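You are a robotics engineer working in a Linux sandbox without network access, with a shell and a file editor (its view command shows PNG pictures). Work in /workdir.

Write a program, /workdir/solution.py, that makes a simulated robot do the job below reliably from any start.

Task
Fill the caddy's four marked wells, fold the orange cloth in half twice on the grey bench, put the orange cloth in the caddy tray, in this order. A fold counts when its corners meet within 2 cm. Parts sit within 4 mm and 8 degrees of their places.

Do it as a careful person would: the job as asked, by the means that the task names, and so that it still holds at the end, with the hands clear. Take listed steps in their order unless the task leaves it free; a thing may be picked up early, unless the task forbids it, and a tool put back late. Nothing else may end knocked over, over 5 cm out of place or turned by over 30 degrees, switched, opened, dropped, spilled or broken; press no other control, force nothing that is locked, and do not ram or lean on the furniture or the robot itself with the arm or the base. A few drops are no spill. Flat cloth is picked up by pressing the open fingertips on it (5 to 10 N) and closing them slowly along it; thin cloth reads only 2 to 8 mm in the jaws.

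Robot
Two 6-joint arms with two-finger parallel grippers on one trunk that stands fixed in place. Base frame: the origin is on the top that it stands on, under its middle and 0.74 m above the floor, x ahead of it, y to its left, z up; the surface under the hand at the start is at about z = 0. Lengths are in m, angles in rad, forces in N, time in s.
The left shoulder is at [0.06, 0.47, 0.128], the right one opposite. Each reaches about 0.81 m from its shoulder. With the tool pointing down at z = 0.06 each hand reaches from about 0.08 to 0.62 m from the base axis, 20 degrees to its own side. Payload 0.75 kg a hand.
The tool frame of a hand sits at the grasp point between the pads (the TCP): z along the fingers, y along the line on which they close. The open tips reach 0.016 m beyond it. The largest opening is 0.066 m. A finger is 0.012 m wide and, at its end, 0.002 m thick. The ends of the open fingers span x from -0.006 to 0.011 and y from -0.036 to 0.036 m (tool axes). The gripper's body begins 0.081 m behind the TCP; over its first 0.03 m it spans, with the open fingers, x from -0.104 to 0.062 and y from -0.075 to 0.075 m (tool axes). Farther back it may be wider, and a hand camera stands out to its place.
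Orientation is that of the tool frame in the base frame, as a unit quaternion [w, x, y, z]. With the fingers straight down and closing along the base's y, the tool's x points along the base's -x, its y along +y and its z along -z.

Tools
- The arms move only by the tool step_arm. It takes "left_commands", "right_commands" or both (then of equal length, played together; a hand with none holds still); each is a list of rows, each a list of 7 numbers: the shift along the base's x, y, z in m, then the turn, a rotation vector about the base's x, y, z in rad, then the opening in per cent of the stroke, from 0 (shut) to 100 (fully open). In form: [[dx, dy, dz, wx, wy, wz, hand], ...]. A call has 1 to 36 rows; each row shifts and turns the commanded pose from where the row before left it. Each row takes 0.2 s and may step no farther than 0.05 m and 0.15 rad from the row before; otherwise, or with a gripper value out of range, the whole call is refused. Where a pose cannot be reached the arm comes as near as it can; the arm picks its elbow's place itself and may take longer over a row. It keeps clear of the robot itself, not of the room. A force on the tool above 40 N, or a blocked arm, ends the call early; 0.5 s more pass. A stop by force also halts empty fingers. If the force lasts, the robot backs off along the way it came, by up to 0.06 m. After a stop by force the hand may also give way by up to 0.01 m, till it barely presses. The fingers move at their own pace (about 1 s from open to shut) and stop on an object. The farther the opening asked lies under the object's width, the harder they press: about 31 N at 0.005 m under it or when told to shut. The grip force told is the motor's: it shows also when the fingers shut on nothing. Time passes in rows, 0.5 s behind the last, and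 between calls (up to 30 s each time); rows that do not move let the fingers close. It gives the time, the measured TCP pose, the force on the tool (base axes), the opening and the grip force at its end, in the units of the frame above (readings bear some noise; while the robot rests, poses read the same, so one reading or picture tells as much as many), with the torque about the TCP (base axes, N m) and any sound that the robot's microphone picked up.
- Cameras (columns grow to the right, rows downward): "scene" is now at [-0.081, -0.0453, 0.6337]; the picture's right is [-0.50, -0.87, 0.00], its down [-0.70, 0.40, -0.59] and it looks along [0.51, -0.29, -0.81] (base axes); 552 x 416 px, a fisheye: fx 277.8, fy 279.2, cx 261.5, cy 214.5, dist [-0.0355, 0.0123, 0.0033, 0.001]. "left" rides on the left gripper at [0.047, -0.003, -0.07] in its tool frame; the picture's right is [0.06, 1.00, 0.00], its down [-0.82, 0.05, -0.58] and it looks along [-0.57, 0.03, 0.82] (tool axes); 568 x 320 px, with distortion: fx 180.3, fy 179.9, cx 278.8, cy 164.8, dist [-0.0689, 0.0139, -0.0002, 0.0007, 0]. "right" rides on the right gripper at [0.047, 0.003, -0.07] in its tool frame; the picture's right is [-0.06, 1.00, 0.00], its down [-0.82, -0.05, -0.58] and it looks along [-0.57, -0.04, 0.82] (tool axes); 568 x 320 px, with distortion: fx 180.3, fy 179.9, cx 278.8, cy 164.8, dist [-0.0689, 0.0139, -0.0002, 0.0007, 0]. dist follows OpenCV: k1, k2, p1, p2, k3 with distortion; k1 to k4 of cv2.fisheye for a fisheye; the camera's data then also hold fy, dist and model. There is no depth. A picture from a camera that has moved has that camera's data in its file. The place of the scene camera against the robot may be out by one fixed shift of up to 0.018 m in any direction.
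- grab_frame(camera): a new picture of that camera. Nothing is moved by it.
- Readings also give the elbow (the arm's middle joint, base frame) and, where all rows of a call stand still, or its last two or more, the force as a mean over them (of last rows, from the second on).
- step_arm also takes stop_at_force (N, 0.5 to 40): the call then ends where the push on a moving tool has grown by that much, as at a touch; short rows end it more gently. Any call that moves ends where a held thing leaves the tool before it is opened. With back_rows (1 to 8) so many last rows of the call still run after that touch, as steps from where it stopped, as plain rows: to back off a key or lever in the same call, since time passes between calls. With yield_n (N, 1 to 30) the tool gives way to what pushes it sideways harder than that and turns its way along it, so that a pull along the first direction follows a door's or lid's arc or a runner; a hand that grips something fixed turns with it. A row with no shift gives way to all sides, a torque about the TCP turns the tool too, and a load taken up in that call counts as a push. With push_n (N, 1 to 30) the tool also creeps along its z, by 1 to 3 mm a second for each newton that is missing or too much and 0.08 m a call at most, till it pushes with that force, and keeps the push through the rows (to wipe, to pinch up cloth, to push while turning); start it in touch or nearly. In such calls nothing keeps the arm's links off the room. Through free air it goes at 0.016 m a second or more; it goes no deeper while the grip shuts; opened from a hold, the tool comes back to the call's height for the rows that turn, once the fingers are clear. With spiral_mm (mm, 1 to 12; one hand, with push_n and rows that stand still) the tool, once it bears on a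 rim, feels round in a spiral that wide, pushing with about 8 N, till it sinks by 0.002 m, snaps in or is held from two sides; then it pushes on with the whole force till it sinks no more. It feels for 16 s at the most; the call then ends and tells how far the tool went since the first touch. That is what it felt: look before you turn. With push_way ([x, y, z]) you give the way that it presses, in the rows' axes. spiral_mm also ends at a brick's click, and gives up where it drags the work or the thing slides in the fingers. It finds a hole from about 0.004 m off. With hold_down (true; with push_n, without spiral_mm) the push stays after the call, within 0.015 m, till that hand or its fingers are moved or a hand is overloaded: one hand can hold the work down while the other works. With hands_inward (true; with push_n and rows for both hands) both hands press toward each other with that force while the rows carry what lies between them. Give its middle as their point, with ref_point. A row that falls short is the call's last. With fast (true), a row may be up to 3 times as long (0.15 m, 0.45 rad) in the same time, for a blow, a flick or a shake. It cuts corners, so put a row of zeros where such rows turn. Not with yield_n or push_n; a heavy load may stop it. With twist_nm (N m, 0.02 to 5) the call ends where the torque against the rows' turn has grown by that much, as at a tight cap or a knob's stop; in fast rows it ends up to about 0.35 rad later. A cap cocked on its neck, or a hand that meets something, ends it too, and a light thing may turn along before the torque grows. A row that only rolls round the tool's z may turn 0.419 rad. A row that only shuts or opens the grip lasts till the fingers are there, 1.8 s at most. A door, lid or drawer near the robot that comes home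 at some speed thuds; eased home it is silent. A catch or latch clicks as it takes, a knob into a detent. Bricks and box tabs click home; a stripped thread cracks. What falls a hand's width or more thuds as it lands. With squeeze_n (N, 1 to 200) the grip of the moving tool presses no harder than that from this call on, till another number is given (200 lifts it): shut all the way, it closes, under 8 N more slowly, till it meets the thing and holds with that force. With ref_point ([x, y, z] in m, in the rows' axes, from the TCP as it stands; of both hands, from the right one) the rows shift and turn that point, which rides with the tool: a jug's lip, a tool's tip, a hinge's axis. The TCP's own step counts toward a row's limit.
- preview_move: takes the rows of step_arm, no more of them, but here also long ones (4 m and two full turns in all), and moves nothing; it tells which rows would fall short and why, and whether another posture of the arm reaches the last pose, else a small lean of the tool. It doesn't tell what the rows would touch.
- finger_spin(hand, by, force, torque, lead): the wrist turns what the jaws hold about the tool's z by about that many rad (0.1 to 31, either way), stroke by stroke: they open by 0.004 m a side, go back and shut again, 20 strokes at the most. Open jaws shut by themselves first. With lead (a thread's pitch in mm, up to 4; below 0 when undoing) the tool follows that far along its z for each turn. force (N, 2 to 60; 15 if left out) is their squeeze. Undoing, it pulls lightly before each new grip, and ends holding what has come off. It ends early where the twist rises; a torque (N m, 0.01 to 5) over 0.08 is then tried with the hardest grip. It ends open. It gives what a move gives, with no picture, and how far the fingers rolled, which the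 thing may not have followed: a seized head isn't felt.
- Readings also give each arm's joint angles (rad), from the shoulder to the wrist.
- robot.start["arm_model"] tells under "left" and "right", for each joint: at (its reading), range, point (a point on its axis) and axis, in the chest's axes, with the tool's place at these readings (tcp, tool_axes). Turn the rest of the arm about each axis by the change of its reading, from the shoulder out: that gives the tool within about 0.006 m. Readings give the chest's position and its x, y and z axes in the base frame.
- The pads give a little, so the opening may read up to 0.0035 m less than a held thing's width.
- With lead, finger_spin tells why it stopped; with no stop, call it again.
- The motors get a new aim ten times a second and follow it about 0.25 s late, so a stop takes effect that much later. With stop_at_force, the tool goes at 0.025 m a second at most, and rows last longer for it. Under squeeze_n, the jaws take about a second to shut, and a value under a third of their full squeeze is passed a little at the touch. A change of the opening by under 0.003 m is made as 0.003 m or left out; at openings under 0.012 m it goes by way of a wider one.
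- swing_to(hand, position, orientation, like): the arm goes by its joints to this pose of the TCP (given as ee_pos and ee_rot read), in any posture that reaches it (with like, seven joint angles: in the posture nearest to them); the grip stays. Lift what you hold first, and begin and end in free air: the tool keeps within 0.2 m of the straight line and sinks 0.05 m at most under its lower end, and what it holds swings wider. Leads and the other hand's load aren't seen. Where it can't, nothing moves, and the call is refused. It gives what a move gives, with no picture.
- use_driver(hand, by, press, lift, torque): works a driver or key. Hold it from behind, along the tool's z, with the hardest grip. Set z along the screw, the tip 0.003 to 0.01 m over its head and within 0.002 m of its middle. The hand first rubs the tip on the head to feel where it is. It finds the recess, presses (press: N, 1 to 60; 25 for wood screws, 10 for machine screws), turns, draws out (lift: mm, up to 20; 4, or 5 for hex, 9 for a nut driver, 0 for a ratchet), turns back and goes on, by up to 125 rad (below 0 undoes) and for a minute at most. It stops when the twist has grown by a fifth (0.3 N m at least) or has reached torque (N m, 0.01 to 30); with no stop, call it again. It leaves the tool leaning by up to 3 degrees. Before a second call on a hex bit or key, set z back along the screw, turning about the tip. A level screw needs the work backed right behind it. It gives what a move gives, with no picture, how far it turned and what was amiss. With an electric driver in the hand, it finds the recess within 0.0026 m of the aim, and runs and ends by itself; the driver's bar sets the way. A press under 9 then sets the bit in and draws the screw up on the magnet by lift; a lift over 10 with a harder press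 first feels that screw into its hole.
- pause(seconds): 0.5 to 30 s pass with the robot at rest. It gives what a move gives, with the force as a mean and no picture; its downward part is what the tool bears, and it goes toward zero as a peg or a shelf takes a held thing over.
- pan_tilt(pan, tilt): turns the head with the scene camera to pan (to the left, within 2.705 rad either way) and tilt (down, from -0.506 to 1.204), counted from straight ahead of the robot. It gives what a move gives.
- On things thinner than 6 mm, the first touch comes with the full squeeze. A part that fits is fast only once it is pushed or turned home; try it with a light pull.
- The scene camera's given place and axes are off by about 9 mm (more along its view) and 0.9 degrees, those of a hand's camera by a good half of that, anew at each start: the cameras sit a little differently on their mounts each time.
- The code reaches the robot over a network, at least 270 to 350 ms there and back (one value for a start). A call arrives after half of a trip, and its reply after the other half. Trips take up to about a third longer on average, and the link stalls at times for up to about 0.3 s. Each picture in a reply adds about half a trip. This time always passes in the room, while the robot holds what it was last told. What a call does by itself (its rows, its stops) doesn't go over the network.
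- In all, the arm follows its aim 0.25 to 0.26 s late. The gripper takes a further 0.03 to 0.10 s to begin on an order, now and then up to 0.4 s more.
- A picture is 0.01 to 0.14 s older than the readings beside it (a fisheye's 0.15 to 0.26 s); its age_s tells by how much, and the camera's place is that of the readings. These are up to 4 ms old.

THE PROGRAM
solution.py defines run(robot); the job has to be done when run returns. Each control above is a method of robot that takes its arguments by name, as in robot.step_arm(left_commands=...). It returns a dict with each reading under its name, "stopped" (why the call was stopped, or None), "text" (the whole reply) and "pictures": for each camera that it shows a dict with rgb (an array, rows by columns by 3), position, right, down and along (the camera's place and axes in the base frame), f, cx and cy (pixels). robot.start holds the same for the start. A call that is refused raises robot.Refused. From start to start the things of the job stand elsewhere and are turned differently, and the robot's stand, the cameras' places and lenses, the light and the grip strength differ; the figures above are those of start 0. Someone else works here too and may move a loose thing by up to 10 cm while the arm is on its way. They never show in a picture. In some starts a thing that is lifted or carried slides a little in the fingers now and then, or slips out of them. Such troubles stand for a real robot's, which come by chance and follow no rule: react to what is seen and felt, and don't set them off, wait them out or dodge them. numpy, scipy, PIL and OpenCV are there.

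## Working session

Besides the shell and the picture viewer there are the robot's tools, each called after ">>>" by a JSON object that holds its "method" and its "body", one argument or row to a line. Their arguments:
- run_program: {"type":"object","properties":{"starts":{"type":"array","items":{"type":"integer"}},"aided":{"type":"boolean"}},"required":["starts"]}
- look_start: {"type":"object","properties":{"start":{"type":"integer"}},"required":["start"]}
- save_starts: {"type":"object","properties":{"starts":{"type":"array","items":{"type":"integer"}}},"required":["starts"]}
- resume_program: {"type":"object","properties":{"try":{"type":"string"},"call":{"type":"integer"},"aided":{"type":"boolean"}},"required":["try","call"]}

Start 0 reads:
t: 0.0
left_ee_pos: [0.351, 0.0274, 0.2121]
left_ee_rot: [-0.005, 0.003, 1.0, 0.007]
left_wrist_force: [-0.7, 1.9, -0.6]
left_ft_torque: [-0.03, -0.04, -0.01]
left_finger_gap: 0.066
left_finger_force: 0.1
left_joint angles: [0.99, 0.81, 0.0, 0.349, 0.0, 2.0, 0.983]
left_elbow: [0.2018, 0.254, 0.292]
right_ee_pos: [0.3815, -0.4007, 0.2401]
right_ee_rot: [-0.006, -0.001, 1.0, -0.002]
right_wrist_force: [0.5, 0.0, 0.6]
right_ft_torque: [-0.03, 0.05, 0.02]
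right_finger_gap: 0.066
right_finger_force: 0.1
right_joint angles: [0.213, -0.093, 0.0, 1.639, -0.002, 1.609, 0.211]
right_elbow: [0.0909, -0.463, 0.432]
chest position: [0.0, 0.0001, 0.1281]
chest axes: [[1.0, 0.0, 0.0], [0.0, 1.0, 0.0], [0.0, 0.0, 1.0]]
head pan, tilt: [-0.52, 0.946]
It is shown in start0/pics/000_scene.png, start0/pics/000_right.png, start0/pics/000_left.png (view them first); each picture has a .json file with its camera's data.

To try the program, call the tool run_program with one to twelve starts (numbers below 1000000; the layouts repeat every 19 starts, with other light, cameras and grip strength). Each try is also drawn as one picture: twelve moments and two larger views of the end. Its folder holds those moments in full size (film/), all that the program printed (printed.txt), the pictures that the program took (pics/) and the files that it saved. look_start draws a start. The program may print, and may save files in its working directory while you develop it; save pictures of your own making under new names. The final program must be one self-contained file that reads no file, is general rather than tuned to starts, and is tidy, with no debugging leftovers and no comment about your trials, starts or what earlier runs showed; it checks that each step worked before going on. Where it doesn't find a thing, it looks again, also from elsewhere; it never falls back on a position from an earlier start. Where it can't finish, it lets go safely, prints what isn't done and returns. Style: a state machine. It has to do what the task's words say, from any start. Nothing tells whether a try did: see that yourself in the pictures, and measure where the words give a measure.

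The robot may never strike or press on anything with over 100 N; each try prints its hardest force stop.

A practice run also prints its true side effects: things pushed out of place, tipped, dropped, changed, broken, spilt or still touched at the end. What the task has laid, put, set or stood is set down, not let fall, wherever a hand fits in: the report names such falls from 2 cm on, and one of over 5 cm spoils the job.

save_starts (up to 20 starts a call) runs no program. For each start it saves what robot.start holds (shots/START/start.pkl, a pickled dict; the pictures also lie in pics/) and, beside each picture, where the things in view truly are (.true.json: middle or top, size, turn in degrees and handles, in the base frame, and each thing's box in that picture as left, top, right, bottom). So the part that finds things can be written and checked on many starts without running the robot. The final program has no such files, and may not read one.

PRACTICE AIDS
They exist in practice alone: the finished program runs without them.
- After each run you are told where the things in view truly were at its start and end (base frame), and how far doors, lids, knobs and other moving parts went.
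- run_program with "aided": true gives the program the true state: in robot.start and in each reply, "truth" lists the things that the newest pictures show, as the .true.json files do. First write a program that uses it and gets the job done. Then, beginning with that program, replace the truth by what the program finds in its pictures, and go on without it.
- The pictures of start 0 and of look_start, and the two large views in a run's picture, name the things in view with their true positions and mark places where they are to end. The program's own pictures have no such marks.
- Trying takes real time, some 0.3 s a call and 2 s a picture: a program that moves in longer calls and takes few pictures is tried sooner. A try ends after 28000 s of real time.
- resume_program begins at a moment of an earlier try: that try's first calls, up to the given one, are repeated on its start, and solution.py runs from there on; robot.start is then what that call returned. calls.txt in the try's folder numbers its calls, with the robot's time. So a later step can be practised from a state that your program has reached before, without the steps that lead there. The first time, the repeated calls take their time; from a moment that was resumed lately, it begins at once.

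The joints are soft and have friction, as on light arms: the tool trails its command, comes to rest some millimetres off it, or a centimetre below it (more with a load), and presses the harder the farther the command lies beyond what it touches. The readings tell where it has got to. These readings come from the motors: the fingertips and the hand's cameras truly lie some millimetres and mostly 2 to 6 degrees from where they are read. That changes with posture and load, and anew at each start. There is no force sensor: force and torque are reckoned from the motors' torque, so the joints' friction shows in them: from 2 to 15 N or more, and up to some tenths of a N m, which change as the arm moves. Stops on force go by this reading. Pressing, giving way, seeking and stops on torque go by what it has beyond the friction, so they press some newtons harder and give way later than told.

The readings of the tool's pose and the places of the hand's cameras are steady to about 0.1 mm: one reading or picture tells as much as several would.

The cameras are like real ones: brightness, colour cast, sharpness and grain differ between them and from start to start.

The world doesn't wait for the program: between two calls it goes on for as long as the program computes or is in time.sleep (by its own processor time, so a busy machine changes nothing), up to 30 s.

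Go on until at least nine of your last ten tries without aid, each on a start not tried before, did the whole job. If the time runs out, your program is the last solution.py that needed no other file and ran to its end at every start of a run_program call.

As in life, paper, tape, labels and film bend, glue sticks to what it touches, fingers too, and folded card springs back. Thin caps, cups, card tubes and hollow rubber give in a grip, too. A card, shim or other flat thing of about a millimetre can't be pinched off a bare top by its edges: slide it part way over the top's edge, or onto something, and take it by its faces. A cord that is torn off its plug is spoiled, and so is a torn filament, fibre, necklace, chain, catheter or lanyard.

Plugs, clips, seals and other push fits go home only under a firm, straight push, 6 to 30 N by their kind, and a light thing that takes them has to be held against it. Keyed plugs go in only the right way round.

```bash
cd /workdir; ls -laR . | head -50; cat start0/pics/*.json; nproc; free -g; python3 -c "import cv2, scipy, numpy; print(cv2.__version__, scipy.__version__, numpy.__version__)"
```

```text
.:
total 16
drwxr-xr-x  4 agent agent 4096 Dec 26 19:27 .
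drwxr-xr-x 22 root  root  4096 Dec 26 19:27 ..
drwxr-xr-x  2 agent agent 4096 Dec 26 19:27 pics
drwxr-xr-x  3 agent agent 4096 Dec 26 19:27 start0

./pics:
total 8
drwxr-xr-x 2 agent agent 4096 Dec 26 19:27 .
drwxr-xr-x 4 agent agent 4096 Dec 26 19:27 ..

./start0:
total 12
drwxr-xr-x 3 agent agent 4096 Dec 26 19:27 .
drwxr-xr-x 4 agent agent 4096 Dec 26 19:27 ..
drwxr-xr-x 2 agent agent 4096 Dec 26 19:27 pics

./start0/pics:
total 940
drwxr-xr-x 2 agent agent   4096 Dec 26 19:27 .
drwxr-xr-x 3 agent agent   4096 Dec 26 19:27 ..
-rw-r--r-- 1 agent agent    275 Jan  1  1970 000_left.json
-rw-r--r-- 1 agent agent 280506 Jan  1  1970 000_left.png
-rw-r--r-- 1 agent agent    277 Jan  1  1970 000_right.json
-rw-r--r-- 1 agent agent 273308 Jan  1  1970 000_right.png
-rw-r--r-- 1 agent agent    273 Jan  1  1970 000_scene.json
-rw-r--r-- 1 agent agent 381713 Jan  1  1970 000_scene.png
{"position": [0.305, 0.0238, 0.284], "right": [-0.0532, 0.9984, 0.0162], "down": [0.8224, 0.0346, 0.5679], "along": [0.5664, 0.0437, -0.8229], "f": 180.3, "cx": 278.8, "cy": 164.8, "fy": 179.9, "dist": [-0.0689, 0.0139, -0.0002, 0.0007, 0], "model": "radial", "age_s": 0.114}{"position": [0.335, -0.398, 0.3109], "right": [0.0592, 0.9983, -0.0034], "down": [0.8235, -0.047, 0.5653], "along": [0.5642, -0.0362, -0.8248], "f": 180.3, "cx": 278.8, "cy": 164.8, "fy": 179.9, "dist": [-0.0689, 0.0139, -0.0002, 0.0007, 0], "model": "radial", "age_s": 0.104}{"position": [-0.081, -0.0453, 0.6337], "right": [-0.4974, -0.8675, 0.0], "down": [-0.7032, 0.4032, -0.5856], "along": [0.508, -0.2913, -0.8106], "f": 277.8, "cx": 261.5, "cy": 214.5, "fy": 279.2, "dist": [-0.0355, 0.0123, 0.0033, 0.001], "model": "fisheye", "age_s": 0.22}2
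               total        used        free      shared  buff/cache   available
Mem:               3           0           3           0           0           3
Swap:              0           0           0
4.12.0 1.16.1 2.3.5
```

View /workdir/start0/pics/000_scene.png

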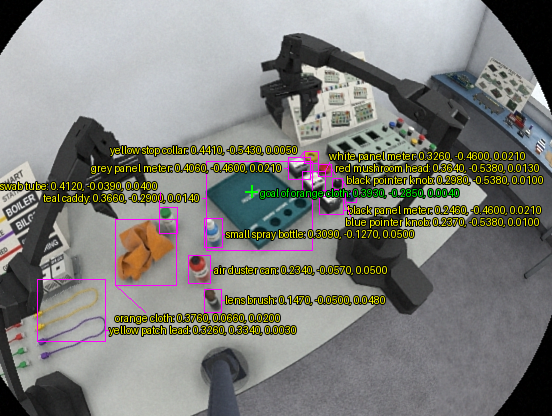

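View /workdir/start0/pics/000_right.png

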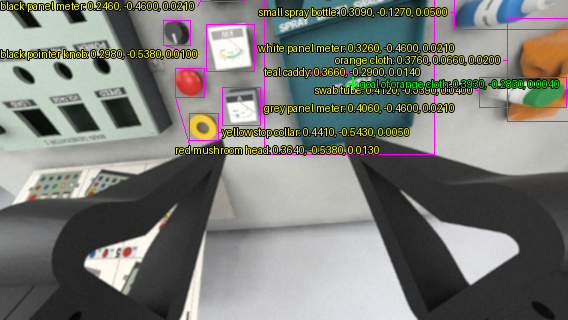

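View /workdir/start0/pics/000_left.png

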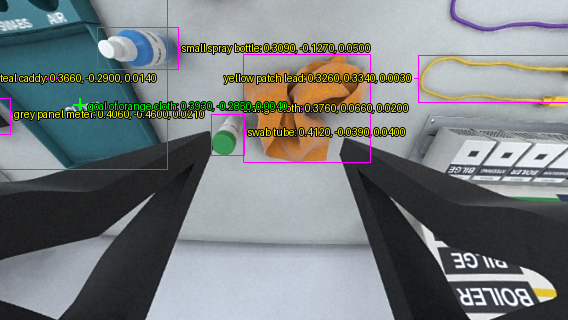

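>>> {"method": "save_starts", "body": {
  "starts": [0,1,2,3,4,5,6,7,8,9,10,11,12,13,14,15,16,17,18,19]
}}

```text
shots/0: start.pkl, pics/000_scene.true.json, pics/000_right.true.json, pics/000_left.true.json
shots/1: start.pkl, pics/000_scene.true.json, pics/000_right.true.json, pics/000_left.true.json
shots/2: start.pkl, pics/000_scene.true.json, pics/000_right.true.json, pics/000_left.true.json
shots/3: start.pkl, pics/000_scene.true.json, pics/000_right.true.json, pics/000_left.true.json
shots/4: start.pkl, pics/000_scene.true.json, pics/000_right.true.json, pics/000_left.true.json
shots/5: start.pkl, pics/000_scene.true.json, pics/000_right.true.json, pics/000_left.true.json
shots/6: start.pkl, pics/000_scene.true.json, pics/000_right.true.json, pics/000_left.true.json
shots/7: start.pkl, pics/000_scene.true.json, pics/000_right.true.json, pics/000_left.true.json
shots/8: start.pkl, pics/000_scene.true.json, pics/000_right.true.json, pics/000_left.true.json
shots/9: start.pkl, pics/000_scene.true.json, pics/000_right.true.json, pics/000_left.true.json
shots/10: start.pkl, pics/000_scene.true.json, pics/000_right.true.json, pics/000_left.true.json
shots/11: start.pkl, pics/000_scene.true.json, pics/000_right.true.json, pics/000_left.true.json
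shots/12: start.pkl, pics/000_scene.true.json, pics/000_right.true.json, pics/000_left.true.json
shots/13: start.pkl, pics/000_scene.true.json, pics/000_right.true.json, pics/000_left.true.json
shots/14: start.pkl, pics/000_scene.true.json, pics/000_right.true.json, pics/000_left.true.json
shots/15: start.pkl, pics/000_scene.true.json, pics/000_right.true.json, pics/000_left.true.json
shots/16: start.pkl, pics/000_scene.true.json, pics/000_right.true.json, pics/000_left.true.json
shots/17: start.pkl, pics/000_scene.true.json, pics/000_right.true.json, pics/000_left.true.json
shots/18: start.pkl, pics/000_scene.true.json, pics/000_right.true.json, pics/000_left.true.json
shots/19: start.pkl, pics/000_scene.true.json, pics/000_right.true.json, pics/000_left.true.json
```

```bash
cd /workdir; ls -R shots/0; cat shots/0/pics/000_scene.true.json; echo; python3 -c "
import pickle
d=pickle.load(open('shots/0/start.pkl','rb'))
for k,v in d.items():
    if k=='pictures':
        for c,p in v.items():
            print(c,{a:(b if a!='rgb' else b.shape) for a,b in p.items()})
    else: print(k,':',v)
"
```

```text
shots/0:
pics
start.pkl

shots/0/pics:
000_left.json
000_left.png
000_left.true.json
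000_right.json
000_right.png
000_right.true.json
000_scene.json
000_scene.png
000_scene.true.json
{"time_s": 0.0, "things": [{"name": "teal caddy", "centre": [0.366, -0.29, 0.014], "size": [0.2, 0.245, 0.028], "yaw": 100.0, "tilt": 0, "foot_top_z": [0.0, 0.028], "box": [206, 161, 312, 250]}, {"name": "small spray bottle", "centre": [0.309, -0.127, 0.05], "size": [0.034, 0.034, 0.1], "yaw": 103.0, "tilt": 0, "foot_top_z": [0.0, 0.1], "box": [204, 218, 222, 247]}, {"name": "lens brush", "centre": [0.147, -0.05, 0.048], "size": [0.025, 0.025, 0.095], "yaw": -56.0, "tilt": 0, "foot_top_z": [0.0, 0.095], "box": [204, 289, 221, 312]}, {"name": "swab tube", "centre": [0.412, -0.039, 0.04], "size": [0.03, 0.03, 0.08], "yaw": 85.0, "tilt": 0, "foot_top_z": [0.0, 0.08], "box": [159, 207, 177, 233]}, {"name": "air duster can", "centre": [0.234, -0.057, 0.05], "size": [0.037, 0.037, 0.1], "yaw": -129.0, "tilt": 0, "foot_top_z": [0.0, 0.1], "box": [188, 255, 210, 283]}, {"name": "orange cloth", "centre": [0.376, 0.066, 0.02], "corners": [[0.321, 0.141, 0.009], [0.349, -0.022, 0.001], [0.472, 0.026, 0.007], [0.476, 0.121, 0.001]], "top_z": 0.059, "own_corners": [[0.321, 0.141, 0.009], [0.358, 0.075, 0.003], [0.33, 0.041, 0.01], [0.476, 0.121, 0.001]], "lies_open": 0.26, "box": [115, 219, 176, 285]}, {"name": "grey bench", "top": [0.341, -0.125, 0.0], "size": [1.91, 0.78], "yaw": -90.0}, {"name": "caddy tray", "top": [0.393, -0.285, 0.004], "size": [0.19, 0.18], "yaw": 100.0}, {"name": "grey panel meter", "centre": [0.406, -0.46, 0.021], "size": [0.048, 0.048, 0.041], "yaw": -90.0, "tilt": 0, "foot_top_z": [0.0, 0.041], "box": [288, 157, 310, 179]}, {"name": "white panel meter", "centre": [0.326, -0.46, 0.021], "size": [0.048, 0.048, 0.041], "yaw": -90.0, "tilt": 0, "foot_top_z": [0.0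, 0.041], "box": [302, 171, 325, 196]}, {"name": "black panel meter", "centre": [0.246, -0.46, 0.021], "size": [0.048, 0.048, 0.041], "yaw": -90.0, "tilt": 0, "foot_top_z": [0.0, 0.041], "box": [319, 190, 343, 214]}, {"name": "red mushroom head", "centre": [0.364, -0.538, 0.013], "size": [0.04, 0.04, 0.026], "yaw": -90.0, "tilt": 0, "foot_top_z": [0.0, 0.026], "box": [318, 164, 331, 176]}, {"name": "black pointer knob", "centre": [0.298, -0.538, 0.01], "size": [0.03, 0.03, 0.019], "yaw": -90.0, "tilt": 0, "foot_top_z": [0.0, 0.019], "box": [332, 178, 342, 189]}, {"name": "yellow stop collar", "centre": [0.441, -0.543, 0.005], "size": [0.048, 0.048, 0.009], "yaw": -90.0, "tilt": 0, "foot_top_z": [0.0, 0.009], "box": [304, 151, 318, 163]}, {"name": "blue pointer knob", "centre": [0.237, -0.538, 0.01], "size": [0.03, 0.03, 0.019], "yaw": -90.0, "tilt": 0, "foot_top_z": [0.0, 0.019], "box": [345, 191, 356, 202]}, {"name": "yellow patch lead", "centre": [0.326, 0.334, 0.003], "corners": [[0.305, 0.443, 0.007], [0.309, 0.242, 0.002], [0.339, 0.24, 0.002], [0.347, 0.443, 0.007]], "top_z": 0.007, "box": [37, 279, 105, 341]}]}
stopped : None
text : t: 0.0
left_ee_pos: [0.351, 0.0274, 0.2121]
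left_ee_rot: [-0.005, 0.003, 1.0, 0.007]
left_wrist_force: [-0.7, 1.9, -0.6]
left_ft_torque: [-0.03, -0.04, -0.01]
left_finger_gap: 0.066
left_finger_force: 0.1
left_joint angles: [0.99, 0.81, 0.0, 0.349, 0.0, 2.0, 0.983]
left_elbow: [0.2018, 0.254, 0.292]
right_ee_pos: [0.3815, -0.4007, 0.2401]
right_ee_rot: [-0.006, -0.001, 1.0, -0.002]
right_wrist_force: [0.5, 0.0, 0.6]
right_ft_torque: [-0.03, 0.05, 0.02]
right_finger_gap: 0.066
right_finger_force: 0.1
right_joint angles: [0.213, -0.093, 0.0, 1.639, -0.002, 1.609, 0.211]
right_elbow: [0.0909, -0.463, 0.432]
chest position: [0.0, 0.0001, 0.1281]
chest axes: [[1.0, 0.0, 0.0], [0.0, 1.0, 0.0], [0.0, 0.0, 1.0]]
head pan, tilt: [-0.52, 0.946]
t : 0.0
left_ee_pos : [0.351, 0.0274, 0.2121]
left_ee_rot : [-0.005, 0.003, 1.0, 0.007]
left_wrist_force : [-0.7, 1.9, -0.6]
left_ft_torque : [-0.03, -0.04, -0.01]
left_finger_gap : 0.066
left_finger_force : 0.1
left_joint angles : [0.99, 0.81, 0.0, 0.349, 0.0, 2.0, 0.983]
left_elbow : [0.2018, 0.254, 0.292]
right_ee_pos : [0.3815, -0.4007, 0.2401]
right_ee_rot : [-0.006, -0.001, 1.0, -0.002]
right_wrist_force : [0.5, 0.0, 0.6]
right_ft_torque : [-0.03, 0.05, 0.02]
right_finger_gap : 0.066
right_finger_force : 0.1
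right_joint angles : [0.213, -0.093, 0.0, 1.639, -0.002, 1.609, 0.211]
right_elbow : [0.0909, -0.463, 0.432]
chest position : [0.0, 0.0001, 0.1281]
chest axes : [[1.0, 0.0, 0.0], [0.0, 1.0, 0.0], [0.0, 0.0, 1.0]]
head pan, tilt : [-0.52, 0.946]
scene {'position': array([-0.081 , -0.0453,  0.6337]), 'right': array([-0.4974, -0.8675,  0.    ]), 'down': array([-0.7032,  0.4032, -0.5856]), 'along': array([ 0.508 , -0.2913, -0.8106]), 'f': 277.8, 'cx': 261.5, 'cy': 214.5, 'fy': 279.2, 'dist': array([-0.0355,  0.0123,  0.0033,  0.001 ]), 'model': 'fisheye', 'age_s': 0.22, 'rgb': (416, 552, 3)}
right {'position': array([ 0.335 , -0.398 ,  0.3109]), 'right': array([ 0.0592,  0.9983, -0.0034]), 'down': array([ 0.8235, -0.047 ,  0.5653]), 'along': array([ 0.5642, -0.0362, -0.8248]), 'f': 180.3, 'cx': 278.8, 'cy': 164.8, 'fy': 179.9, 'dist': array([-0.0689,  0.0139, -0.0002,  0.0007,  0.    ]), 'model': 'radial', 'age_s': 0.104, 'rgb': (320, 568, 3)}
left {'position': array([0.305 , 0.0238, 0.284 ]), 'right': array([-0.0532,  0.9984,  0.0162]), 'down': array([0.8224, 0.0346, 0.5679]), 'along': array([ 0.5664,  0.0437, -0.8229]), 'f': 180.3, 'cx': 278.8, 'cy': 164.8, 'fy': 179.9, 'dist': array([-0.0689,  0.0139, -0.0002,  0.0007,  0.    ]), 'model': 'radial', 'age_s': 0.114, 'rgb': (320, 568, 3)}
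arm_model : {'left': {'at': [0.98873, 0.80966, 0.0, 0.34994, 0.0007, 1.99997, 0.9821], 'range': [[-3.05433, 3.05433], [-1.81514, 1.22173], [0.0, 0.0], [0.03491, 3.10669], [-3.05433, 3.05433], [-1.8326, 2.19911], [-3.05433, 3.05433]], 'point': [[0.06, 0.47, -0.048], [0.06, 0.47, 0.0], [0.06, 0.47, 0.0], [0.202, 0.2542, 0.1638], [0.3028, 0.1011, 0.2438], [0.3532, 0.0245, 0.2837], [0.3521, 0.0261, 0.179]], 'axis': [[0.0, 0.0, -1.0], [0.8354, 0.5497, 0.0], [0.0, 0.0, 0.0], [0.8354, 0.5497, 0.0], [-0.5039, 0.7657, -0.3997], [0.8355, 0.5495, -0.0006], [0.0105, -0.0148, 0.9998]], 'slides': [False, False, False, False, False, False, False], 'tcp': [0.3511, 0.0275, 0.084], 'tool_axes': [[-0.9999, 0.006, 0.0098], [0.0062, 0.9999, 0.0147], [-0.0097, 0.0147, -0.9998]]}, 'right': {'at': [0.21328, -0.0925, 0.0, 1.63852, -0.00122, 1.60902, 0.21136], 'range': [[-3.05433, 3.05433], [-1.81514, 1.22173], [0.0, 0.0], [0.03491, 3.10669], [-3.05433, 3.05433], [-1.8326, 2.19911], [-3.05433, 3.05433]], 'point': [[0.06, -0.47, -0.048], [0.06, -0.47, 0.0], [0.06, -0.47, 0.0], [0.0909, -0.4633, 0.3043], [0.2863, -0.421, 0.3092], [0.384, -0.3999, 0.3117], [0.3826, -0.4003, 0.207]], 'axis': [[0.0, 0.0, 1.0], [-0.2116, 0.9774, 0.0], [0.0, 0.0, 0.0], [-0.2116, 0.9774, 0.0], [0.9771, 0.2115, 0.0248], [-0.2116, 0.9774, -0.0012], [-0.0128, -0.004, -0.9999]], 'slides': [False, False, False, False, False, False, False], 'tcp': [0.3815, -0.4007, 0.112], 'tool_axes': [[-0.9999, -0.001, 0.012], [-0.0011, 1.0, -0.0039], [-0.012, -0.004, -0.9999]]}}
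```

>>> {"method": "look_start", "body": {
  "start": 1
}}

```text
t: 0.0
left_ee_pos: [0.3368, 0.1022, 0.2123]
left_ee_rot: [-0.004, 0.004, 1.0, 0.006]
left_wrist_force: [0.7, 0.2, -0.2]
left_ft_torque: [0.01, 0.02, 0.03]
left_finger_gap: 0.066
left_finger_force: 0.1
left_joint angles: [0.925, 0.374, 0.0, 1.11, 0.002, 1.676, 0.918]
left_elbow: [0.1589, 0.3379, 0.386]
right_ee_pos: [0.3224, -0.1422, 0.2125]
right_ee_rot: [-0.004, -0.003, 1.0, -0.006]
right_wrist_force: [0.2, 0.8, -0.3]
right_ft_torque: [0.01, -0.01, 0.02]
right_finger_gap: 0.066
right_finger_force: 0.1
right_joint angles: [0.895, 0.218, 0.0, 1.339, 0.0, 1.602, 0.89]
right_elbow: [0.1372, -0.374, 0.4081]
chest position: [-0.0002, -0.0, 0.1279]
chest axes: [[1.0, 0.0, 0.0], [0.0, 1.0, 0.0], [0.0, 0.0, 1.0]]
head pan, tilt: [-0.075, 0.696]
pictures: runs/002_start1/pics/000_scene.png, runs/002_start1/pics/000_right.png, runs/002_start1/pics/000_left.png
```

```bash
cd /workdir; mkdir -p tmp; cat > tmp/mont.py <<'EOF'
import sys, cv2, numpy as np
def mont(files, cols, out, scale=1.0, labels=None):
    ims=[cv2.imread(f) if isinstance(f,str) else f for f in files]
    ims=[cv2.resize(i,None,fx=scale,fy=scale,interpolation=cv2.INTER_CUBIC if scale>1 else cv2.INTER_AREA) for i in ims]
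    h=max(i.shape[0] for i in ims); w=max(i.shape[1] for i in ims)
    rows=(len(ims)+cols-1)//cols
    M=np.zeros((rows*h,cols*w,3),np.uint8)
    for k,i in enumerate(ims):
        r,c=divmod(k,cols)
        M[r*h:r*h+i.shape[0],c*w:c*w+i.shape[1]]=i
        lab=labels[k] if labels else (files[k].split('/')[-1] if isinstance(files[k],str) else str(k))
        cv2.putText(M,str(lab),(c*w+4,r*h+16),cv2.FONT_HERSHEY_SIMPLEX,0.5,(0,255,255),1)
    cv2.imwrite(out,M)
if __name__=='__main__':
    mont(sys.argv[4:],int(sys.argv[2]),sys.argv[1],float(sys.argv[3]))
EOF
python3 -c "
import sys; sys.path.insert(0,'tmp')
from mont import mont
mont([f'shots/{i}/pics/000_scene.png' for i in range(9)],3,'tmp/a.png',1.0,list(range(9)))
mont([f'shots/{i}/pics/000_scene.png' for i in range(9,20)],3,'tmp/b.png',1.0,list(range(9,20)))
"
python3 -c "
import json,pickle
for i in range(20):
    th={}
    for c in ['scene','left','right']:
        for t in json.load(open(f'shots/{i}/pics/000_{c}.true.json'))['things']: th[t['name']]=t
    d=pickle.load(open(f'shots/{i}/start.pkl','rb'))
    print(i, 'L',d['left_ee_pos'],'R',d['right_ee_pos'],d['head pan, tilt'], d['pictures']['scene']['position'])
    for n,t in th.items():
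        if any(k in n for k in ['caddy','bottle','brush','tube','can','bench']):
            print('   ',n,t.get('centre',t.get('top')),t['size'],t['yaw'])
        elif 'cloth' in n: print('   ',n,t['centre'],t['top_z'],t['lies_open'],t['own_corners'])
    print('    others',[n for n in th if not any(k in n for k in ['caddy','bottle','brush','tube','can','bench','cloth'])])
" | head -150
```

```text
0 L [0.351, 0.0274, 0.2121] R [0.3815, -0.4007, 0.2401] [-0.52, 0.946] [-0.081  -0.0453  0.6337]
    teal caddy [0.366, -0.29, 0.014] [0.2, 0.245, 0.028] 100.0
    small spray bottle [0.309, -0.127, 0.05] [0.034, 0.034, 0.1] 103.0
    lens brush [0.147, -0.05, 0.048] [0.025, 0.025, 0.095] -56.0
    swab tube [0.412, -0.039, 0.04] [0.03, 0.03, 0.08] 85.0
    air duster can [0.234, -0.057, 0.05] [0.037, 0.037, 0.1] -129.0
    orange cloth [0.376, 0.066, 0.02] 0.059 0.26 [[0.321, 0.141, 0.009], [0.358, 0.075, 0.003], [0.33, 0.041, 0.01], [0.476, 0.121, 0.001]]
    grey bench [0.341, -0.125, 0.0] [1.91, 0.78] -90.0
    caddy tray [0.393, -0.285, 0.004] [0.19, 0.18] 100.0
    others ['grey panel meter', 'white panel meter', 'black panel meter', 'red mushroom head', 'black pointer knob', 'yellow stop collar', 'blue pointer knob', 'yellow patch lead']
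1 L [0.3368, 0.1022, 0.2123] R [0.3224, -0.1422, 0.2125] [-0.075, 0.696] [-0.0516 -0.0082  0.6587]
    teal caddy [0.331, -0.209, 0.014] [0.2, 0.245, 0.028] -90.0
    small spray bottle [0.506, -0.073, 0.05] [0.034, 0.034, 0.1] 97.0
    lens brush [0.165, 0.079, 0.048] [0.025, 0.025, 0.095] -91.0
    swab tube [0.363, 0.021, 0.04] [0.03, 0.03, 0.08] -113.0
    air duster can [0.18, -0.006, 0.05] [0.037, 0.037, 0.1] 16.0
    orange cloth [0.342, 0.165, 0.018] 0.053 0.27 [[0.298, 0.245, 0.008], [0.333, 0.169, 0.001], [0.292, 0.124, 0.022], [0.395, 0.254, 0.001]]
    grey bench [0.341, -0.025, 0.0] [1.91, 0.78] -90.0
    caddy tray [0.303, -0.209, 0.004] [0.19, 0.18] -90.0
    others ['white panel meter', 'black panel meter', 'grey panel meter', 'red mushroom head', 'black pointer knob', 'blue pointer knob', 'yellow stop collar', 'yellow patch lead']
2 L [0.3229, 0.1414, 0.2129] R [0.3117, -0.1653, 0.2523] [-0.274, 0.988] [-0.0759 -0.0236  0.6299]
    teal caddy [0.348, -0.215, 0.014] [0.2, 0.245, 0.028] -91.0
    small spray bottle [0.213, 0.121, 0.05] [0.034, 0.034, 0.1] -128.0
    lens brush [0.494, -0.028, 0.048] [0.025, 0.025, 0.095] 159.0
    swab tube [0.298, -0.034, 0.04] [0.03, 0.03, 0.08] 46.0
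    air duster can [0.218, -0.021, 0.05] [0.037, 0.037, 0.1] -30.0
    orange cloth [0.363, 0.215, 0.019] 0.057 0.29 [[0.291, 0.273, 0.012], [0.35, 0.22, 0.001], [0.323, 0.176, 0.025], [0.419, 0.305, 0.001]]
    grey bench [0.341, -0.025, 0.0] [1.91, 0.78] -90.0
    caddy tray [0.321, -0.214, 0.004] [0.19, 0.18] -91.0
    others ['white panel meter', 'black panel meter', 'grey panel meter', 'yellow patch lead', 'red mushroom head', 'black pointer knob', 'purple patch lead', 'blue pointer knob']
3 L [0.3385, 0.1002, 0.2434] R [0.3693, -0.1923, 0.2143] [-0.478, 0.937] [-0.0786 -0.0421  0.6344]
    teal caddy [0.516, -0.179, 0.014] [0.2, 0.245, 0.028] 108.0
    small spray bottle [0.201, -0.143, 0.05] [0.034, 0.034, 0.1] -166.0
    lens brush [0.18, -0.049, 0.048] [0.025, 0.025, 0.095] 2.0
    swab tube [0.533, -0.012, 0.04] [0.03, 0.03, 0.08] 11.0
    air duster can [0.358, 0.005, 0.05] [0.037, 0.037, 0.1] -92.0
    orange cloth [0.323, 0.14, 0.02] 0.057 0.27 [[0.249, 0.206, 0.016], [0.293, 0.138, 0.003], [0.28, 0.088, 0.001], [0.392, 0.219, 0.001]]
    grey bench [0.341, -0.025, 0.0] [1.91, 0.78] -90.0
    caddy tray [0.542, -0.171, 0.004] [0.19, 0.18] 108.0
    others ['grey panel meter', 'white panel meter', 'black panel meter', 'red mushroom head', 'black pointer knob', 'yellow stop collar', 'blue pointer knob', 'yellow patch lead']
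4 L [0.3273, 0.1289, 0.2133] R [0.3251, -0.1356, 0.2139] [0.126, 1.131] [-0.0865  0.0093  0.6184]
    teal caddy [0.451, -0.165, 0.014] [0.2, 0.245, 0.028] -95.0
    small spray bottle [0.354, 0.017, 0.05] [0.034, 0.034, 0.1] -80.0
    lens brush [0.122, 0.057, 0.048] [0.025, 0.025, 0.095] -86.0
    swab tube [0.27, -0.082, 0.04] [0.03, 0.03, 0.08] 108.0
    air duster can [0.193, -0.052, 0.05] [0.037, 0.037, 0.1] -31.0
    orange cloth [0.366, 0.173, 0.019] 0.054 0.3 [[0.302, 0.259, 0.037], [0.348, 0.176, 0.001], [0.317, 0.125, 0.022], [0.415, 0.273, 0.001]]
    grey bench [0.341, -0.025, 0.0] [1.91, 0.78] -90.0
    caddy tray [0.423, -0.163, 0.004] [0.19, 0.18] -95.0
    others ['white panel meter', 'black panel meter', 'grey panel meter', 'yellow patch lead', 'red mushroom head', 'black pointer knob', 'purple patch lead', 'blue pointer knob']
5 L [0.3284, 0.1283, 0.24] R [0.2989, -0.1875, 0.2881] [0.101, 0.778] [-0.0569  0.0105  0.65  ]
    teal caddy [0.449, -0.206, 0.014] [0.2, 0.245, 0.028] -92.0
    small spray bottle [0.387, -0.007, 0.05] [0.034, 0.034, 0.1] 25.0
    lens brush [0.494, -0.052, 0.048] [0.025, 0.025, 0.095] 148.0
    swab tube [0.448, 0.084, 0.04] [0.03, 0.03, 0.08] 126.0
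    air duster can [0.182, -0.18, 0.05] [0.037, 0.037, 0.1] -43.0
    orange cloth [0.29, 0.153, 0.018] 0.055 0.28 [[0.251, 0.25, 0.025], [0.272, 0.165, 0.001], [0.245, 0.1, 0.018], [0.325, 0.253, 0.001]]
    grey bench [0.341, -0.025, 0.0] [1.91, 0.78] -90.0
    caddy tray [0.422, -0.205, 0.004] [0.19, 0.18] -92.0
    others ['white panel meter', 'black panel meter', 'grey panel meter', 'black pointer knob', 'red mushroom head', 'blue pointer knob', 'yellow patch lead', 'purple patch lead']
6 L [0.3313, 0.1194, 0.2124] R [0.3744, -0.1829, 0.2131] [-0.342, 0.911] [-0.0717 -0.0315  0.6368]
    teal caddy [0.351, -0.202, 0.014] [0.2, 0.245, 0.028] -87.0
    small spray bottle [0.246, 0.113, 0.05] [0.034, 0.034, 0.1] -42.0
    lens brush [0.192, -0.036, 0.048] [0.025, 0.025, 0.095] 141.0
    swab tube [0.257, 0.042, 0.04] [0.03, 0.03, 0.08] 126.0
    air duster can [0.351, -0.013, 0.05] [0.037, 0.037, 0.1] -143.0
    orange cloth [0.371, 0.163, 0.02] 0.052 0.27 [[0.313, 0.24, 0.009], [0.35, 0.162, 0.001], [0.325, 0.119, 0.01], [0.447, 0.228, 0.001]]
    grey bench [0.341, -0.025, 0.0] [1.91, 0.78] -90.0
    caddy tray [0.323, -0.204, 0.004] [0.19, 0.18] -87.0
    others ['grey panel meter', 'white panel meter', 'black panel meter', 'red mushroom head', 'black pointer knob', 'yellow stop collar', 'blue pointer knob', 'yellow patch lead']
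7 L [0.3222, 0.1421, 0.2138] R [0.3064, -0.1753, 0.2673] [0.267, 0.977] [-0.0749  0.0232  0.6308]
    teal caddy [0.529, -0.148, 0.014] [0.2, 0.245, 0.028] 85.0
    small spray bottle [0.457, 0.096, 0.05] [0.034, 0.034, 0.1] 63.0
    lens brush [0.273, -0.11, 0.048] [0.025, 0.025, 0.095] 42.0
    swab tube [0.235, -0.026, 0.04] [0.03, 0.03, 0.08] -132.0
    air duster can [0.123, -0.139, 0.05] [0.037, 0.037, 0.1] 26.0
    orange cloth [0.307, 0.12, 0.019] 0.053 0.26 [[0.244, 0.206, 0.03], [0.286, 0.12, 0.001], [0.255, 0.084, 0.006], [0.375, 0.183, 0.001]]
    grey bench [0.341, -0.025, 0.0] [1.91, 0.78] -90.0
    caddy tray [0.557, -0.151, 0.004] [0.19, 0.18] 85.0
    others ['white panel meter', 'black panel meter', 'grey panel meter', 'yellow patch lead', 'purple patch lead', 'black pointer knob', 'red mushroom head', 'blue pointer knob']
8 L [0.3315, 0.1191, 0.2125] R [0.3236, -0.1408, 0.2552] [-0.204, 0.684] [-0.0529 -0.0222  0.66  ]
    teal caddy [0.395, -0.206, 0.014] [0.2, 0.245, 0.028] -97.0
    small spray bottle [0.299, -0.041, 0.05] [0.034, 0.034, 0.1] 88.0
    lens brush [0.39, 0.0, 0.048] [0.025, 0.025, 0.095] -51.0
    swab tube [0.166, 0.062, 0.04] [0.03, 0.03, 0.08] -85.0
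    air duster can [0.127, -0.084, 0.05] [0.037, 0.037, 0.1] -85.0
    orange cloth [0.338, 0.104, 0.019] 0.056 0.28 [[0.278, 0.169, 0.011], [0.325, 0.106, 0.003], [0.297, 0.051, 0.008], [0.402, 0.195, 0.001]]
    grey bench [0.341, -0.025, 0.0] [1.91, 0.78] -90.0
    caddy tray [0.368, -0.203, 0.004] [0.19, 0.18] -97.0
    others ['white panel meter', 'black panel meter', 'grey panel meter', 'yellow patch lead', 'red mushroom head', 'purple patch lead', 'black pointer knob', 'blue pointer knob']
9 L [0.3355, 0.1082, 0.2544] R [0.3256, -0.136, 0.2425] [-0.161, 0.707] [-0.0533 -0.0174  0.6575]
    teal caddy [0.327, -0.187, 0.014] [0.2, 0.245, 0.028] -86.0
    small spray bottle [0.492, -0.134, 0.05] [0.034, 0.034, 0.1] 58.0
    lens brush [0.098, -0.083, 0.048] [0.025, 0.025, 0.095] -86.0
    swab tube [0.178, 0.065, 0.04] [0.03, 0.03, 0.08] 120.0
    air duster can [0.498, -0.023, 0.05] [0.037, 0.037, 0.1] -6.0
    orange cloth [0.371, 0.208, 0.02] 0.054 0.24 [[0.322, 0.284, 0.006], [0.36, 0.205, 0.001], [0.314, 0.182, 0.006], [0.446, 0.281, 0.001]]
    grey bench [0.341, -0.025, 0.0] [1.91, 0.78] -90.0
    caddy tray [0.299, -0.188, 0.004] [0.19, 0.18] -86.0
    others ['white panel meter', 'black panel meter', 'grey panel meter', 'red mushroom head', 'black pointer knob', 'blue pointer knob', 'yellow stop collar', 'yellow patch lead']
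10 L [0.3312, 0.1225, 0.2587] R [0.3302, -0.1217, 0.2137] [-0.019, 0.923] [-0.0672 -0.0017  0.6358]
    teal caddy [0.433, -0.151, 0.014] [0.2, 0.245, 0.028] 77.0
    small spray bottle [0.457, 0.091, 0.05] [0.034, 0.034, 0.1] 85.0
    lens brush [0.229, -0.024, 0.048] [0.025, 0.025, 0.095] 118.0
    swab tube [0.326, 0.013, 0.04] [0.03, 0.03, 0.08] 76.0
    air duster can [0.192, 0.044, 0.05] [0.037, 0.037, 0.1] -169.0
    orange cloth [0.395, 0.181, 0.017] 0.054 0.33 [[0.3, 0.232, 0.005], [0.365, 0.179, 0.001], [0.414, 0.127, 0.039], [0.449, 0.285, 0.001]]
    grey bench [0.341, -0.025, 0.0] [1.91, 0.78] -90.0
    caddy tray [0.459, -0.157, 0.004] [0.19, 0.18] 77.0
    others ['white panel meter', 'grey panel meter', 'black panel meter', 'red mushroom head', 'black pointer knob', 'blue pointer knob', 'yellow stop collar', 'yellow patch lead']
11 L [0.3357, 0.108, 0.2122] R [0.3105, -0.1676, 0.2771] [-0.515, 1.065] [-0.09   -0.0397  0.6235]
    teal caddy [0.283, -0.191, 0.014] [0.2, 0.245, 0.028] -82.0
    small spray bottle [0.184, 0.095, 0.05] [0.034, 0.034, 0.1] -57.0
    lens brush [0.475, 0.086, 0.048] [0.025, 0.025, 0.095] -14.0
    swab tube [0.483, -0.113, 0.04] [0.03, 0.03, 0.08] -50.0
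    air duster can [0.363, -0.024, 0.05] [0.037, 0.037, 0.1] -63.0
    orange cloth [0.363, 0.191, 0.02] 0.057 0.24 [[0.298, 0.259, 0.015], [0.345, 0.192, 0.001], [0.309, 0.155, 0.001], [0.442, 0.245, 0.001]]
    grey bench [0.341, -0.025, 0.0] [1.91, 0.78] -90.0
    caddy tray [0.256, -0.195, 0.004] [0.19, 0.18] -82.0
    others ['white panel meter', 'black panel meter', 'grey panel meter', 'black pointer knob', 'red mushroom head', 'yellow patch lead', 'blue pointer knob', 'purple patch lead']
12 L [0.3621, 0.2069, 0.213] R [0.2781, -0.0763, 0.2477] [0.361, 0.735] [-0.0605  0.0377  0.6546]
    teal caddy [0.333, -0.15, 0.014] [0.2, 0.245, 0.028] -88.0
    small spray bottle [0.425, 0.03, 0.05] [0.034, 0.034, 0.1] 118.0
    lens brush [0.367, 0.043, 0.048] [0.025, 0.025, 0.095] 144.0
    swab tube [0.267, 0.153, 0.04] [0.03, 0.03, 0.08] 179.0
    air duster can [0.295, 0.084, 0.05] [0.037, 0.037, 0.1] 105.0
    orange cloth [0.363, 0.211, 0.019] 0.054 0.24 [[0.293, 0.271, 0.013], [0.349, 0.213, 0.001], [0.311, 0.169, 0.011], [0.437, 0.275, 0.003]]
    grey bench [0.341, 0.025, 0.0] [1.91, 0.78] -90.0
    caddy tray [0.305, -0.151, 0.004] [0.19, 0.18] -88.0
    others ['black panel meter', 'white panel meter', 'grey panel meter', 'yellow patch lead', 'purple patch lead', 'black pointer knob', 'blue pointer knob', 'red mushroom head']
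13 L [0.3362, 0.1048, 0.2121] R [0.3306, -0.1235, 0.2128] [0.195, 1.122] [-0.0864  0.0145  0.6191]
    teal caddy [0.327, -0.2, 0.014] [0.2, 0.245, 0.028] -80.0
    small spray bottle [0.532, -0.025, 0.05] [0.034, 0.034, 0.1] 106.0
    lens brush [0.347, -0.007, 0.048] [0.025, 0.025, 0.095] 149.0
    swab tube [0.129, 0.016, 0.04] [0.03, 0.03, 0.08] 85.0
    air duster can [0.246, 0.084, 0.05] [0.037, 0.037, 0.1] -63.0
    orange cloth [0.363, 0.21, 0.019] 0.055 0.29 [[0.277, 0.269, 0.035], [0.343, 0.215, 0.001], [0.331, 0.155, 0.029], [0.383, 0.319, 0.001]]
    grey bench [0.341, -0.025, 0.0] [1.91, 0.78] -90.0
    caddy tray [0.3, -0.205, 0.004] [0.19, 0.18] -80.0
    others ['white panel meter', 'grey panel meter', 'black panel meter', 'red mushroom head', 'black pointer knob', 'blue pointer knob', 'yellow patch lead', 'yellow stop collar']
14 L [0.3242, 0.1389, 0.2595] R [0.3243, -0.137, 0.2125] [-0.201, 0.651] [-0.051  -0.0222  0.6638]
    teal caddy [0.295, -0.151, 0.014] [0.2, 0.245, 0.028] -90.0
    small spray bottle [0.337, 0.062, 0.05] [0.034, 0.034, 0.1] -97.0
    lens brush [0.397, 0.099, 0.048] [0.025, 0.025, 0.095] -120.0
    swab tube [0.52, -0.001, 0.04] [0.03, 0.03, 0.08] 117.0
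    air duster can [0.23, 0.008, 0.05] [0.037, 0.037, 0.1] 141.0
    orange cloth [0.381, 0.261, 0.02] 0.056 0.28 [[0.3, 0.298, 0.019], [0.354, 0.262, 0.003], [0.353, 0.197, 0.015], [0.416, 0.362, 0.001]]
    grey bench [0.341, 0.025, 0.0] [1.91, 0.78] -90.0
    caddy tray [0.267, -0.151, 0.004] [0.19, 0.18] -90.0
    others ['white panel meter', 'grey panel meter', 'black panel meter', 'red mushroom head', 'black pointer knob', 'blue pointer knob', 'yellow stop collar', 'yellow patch lead']
```

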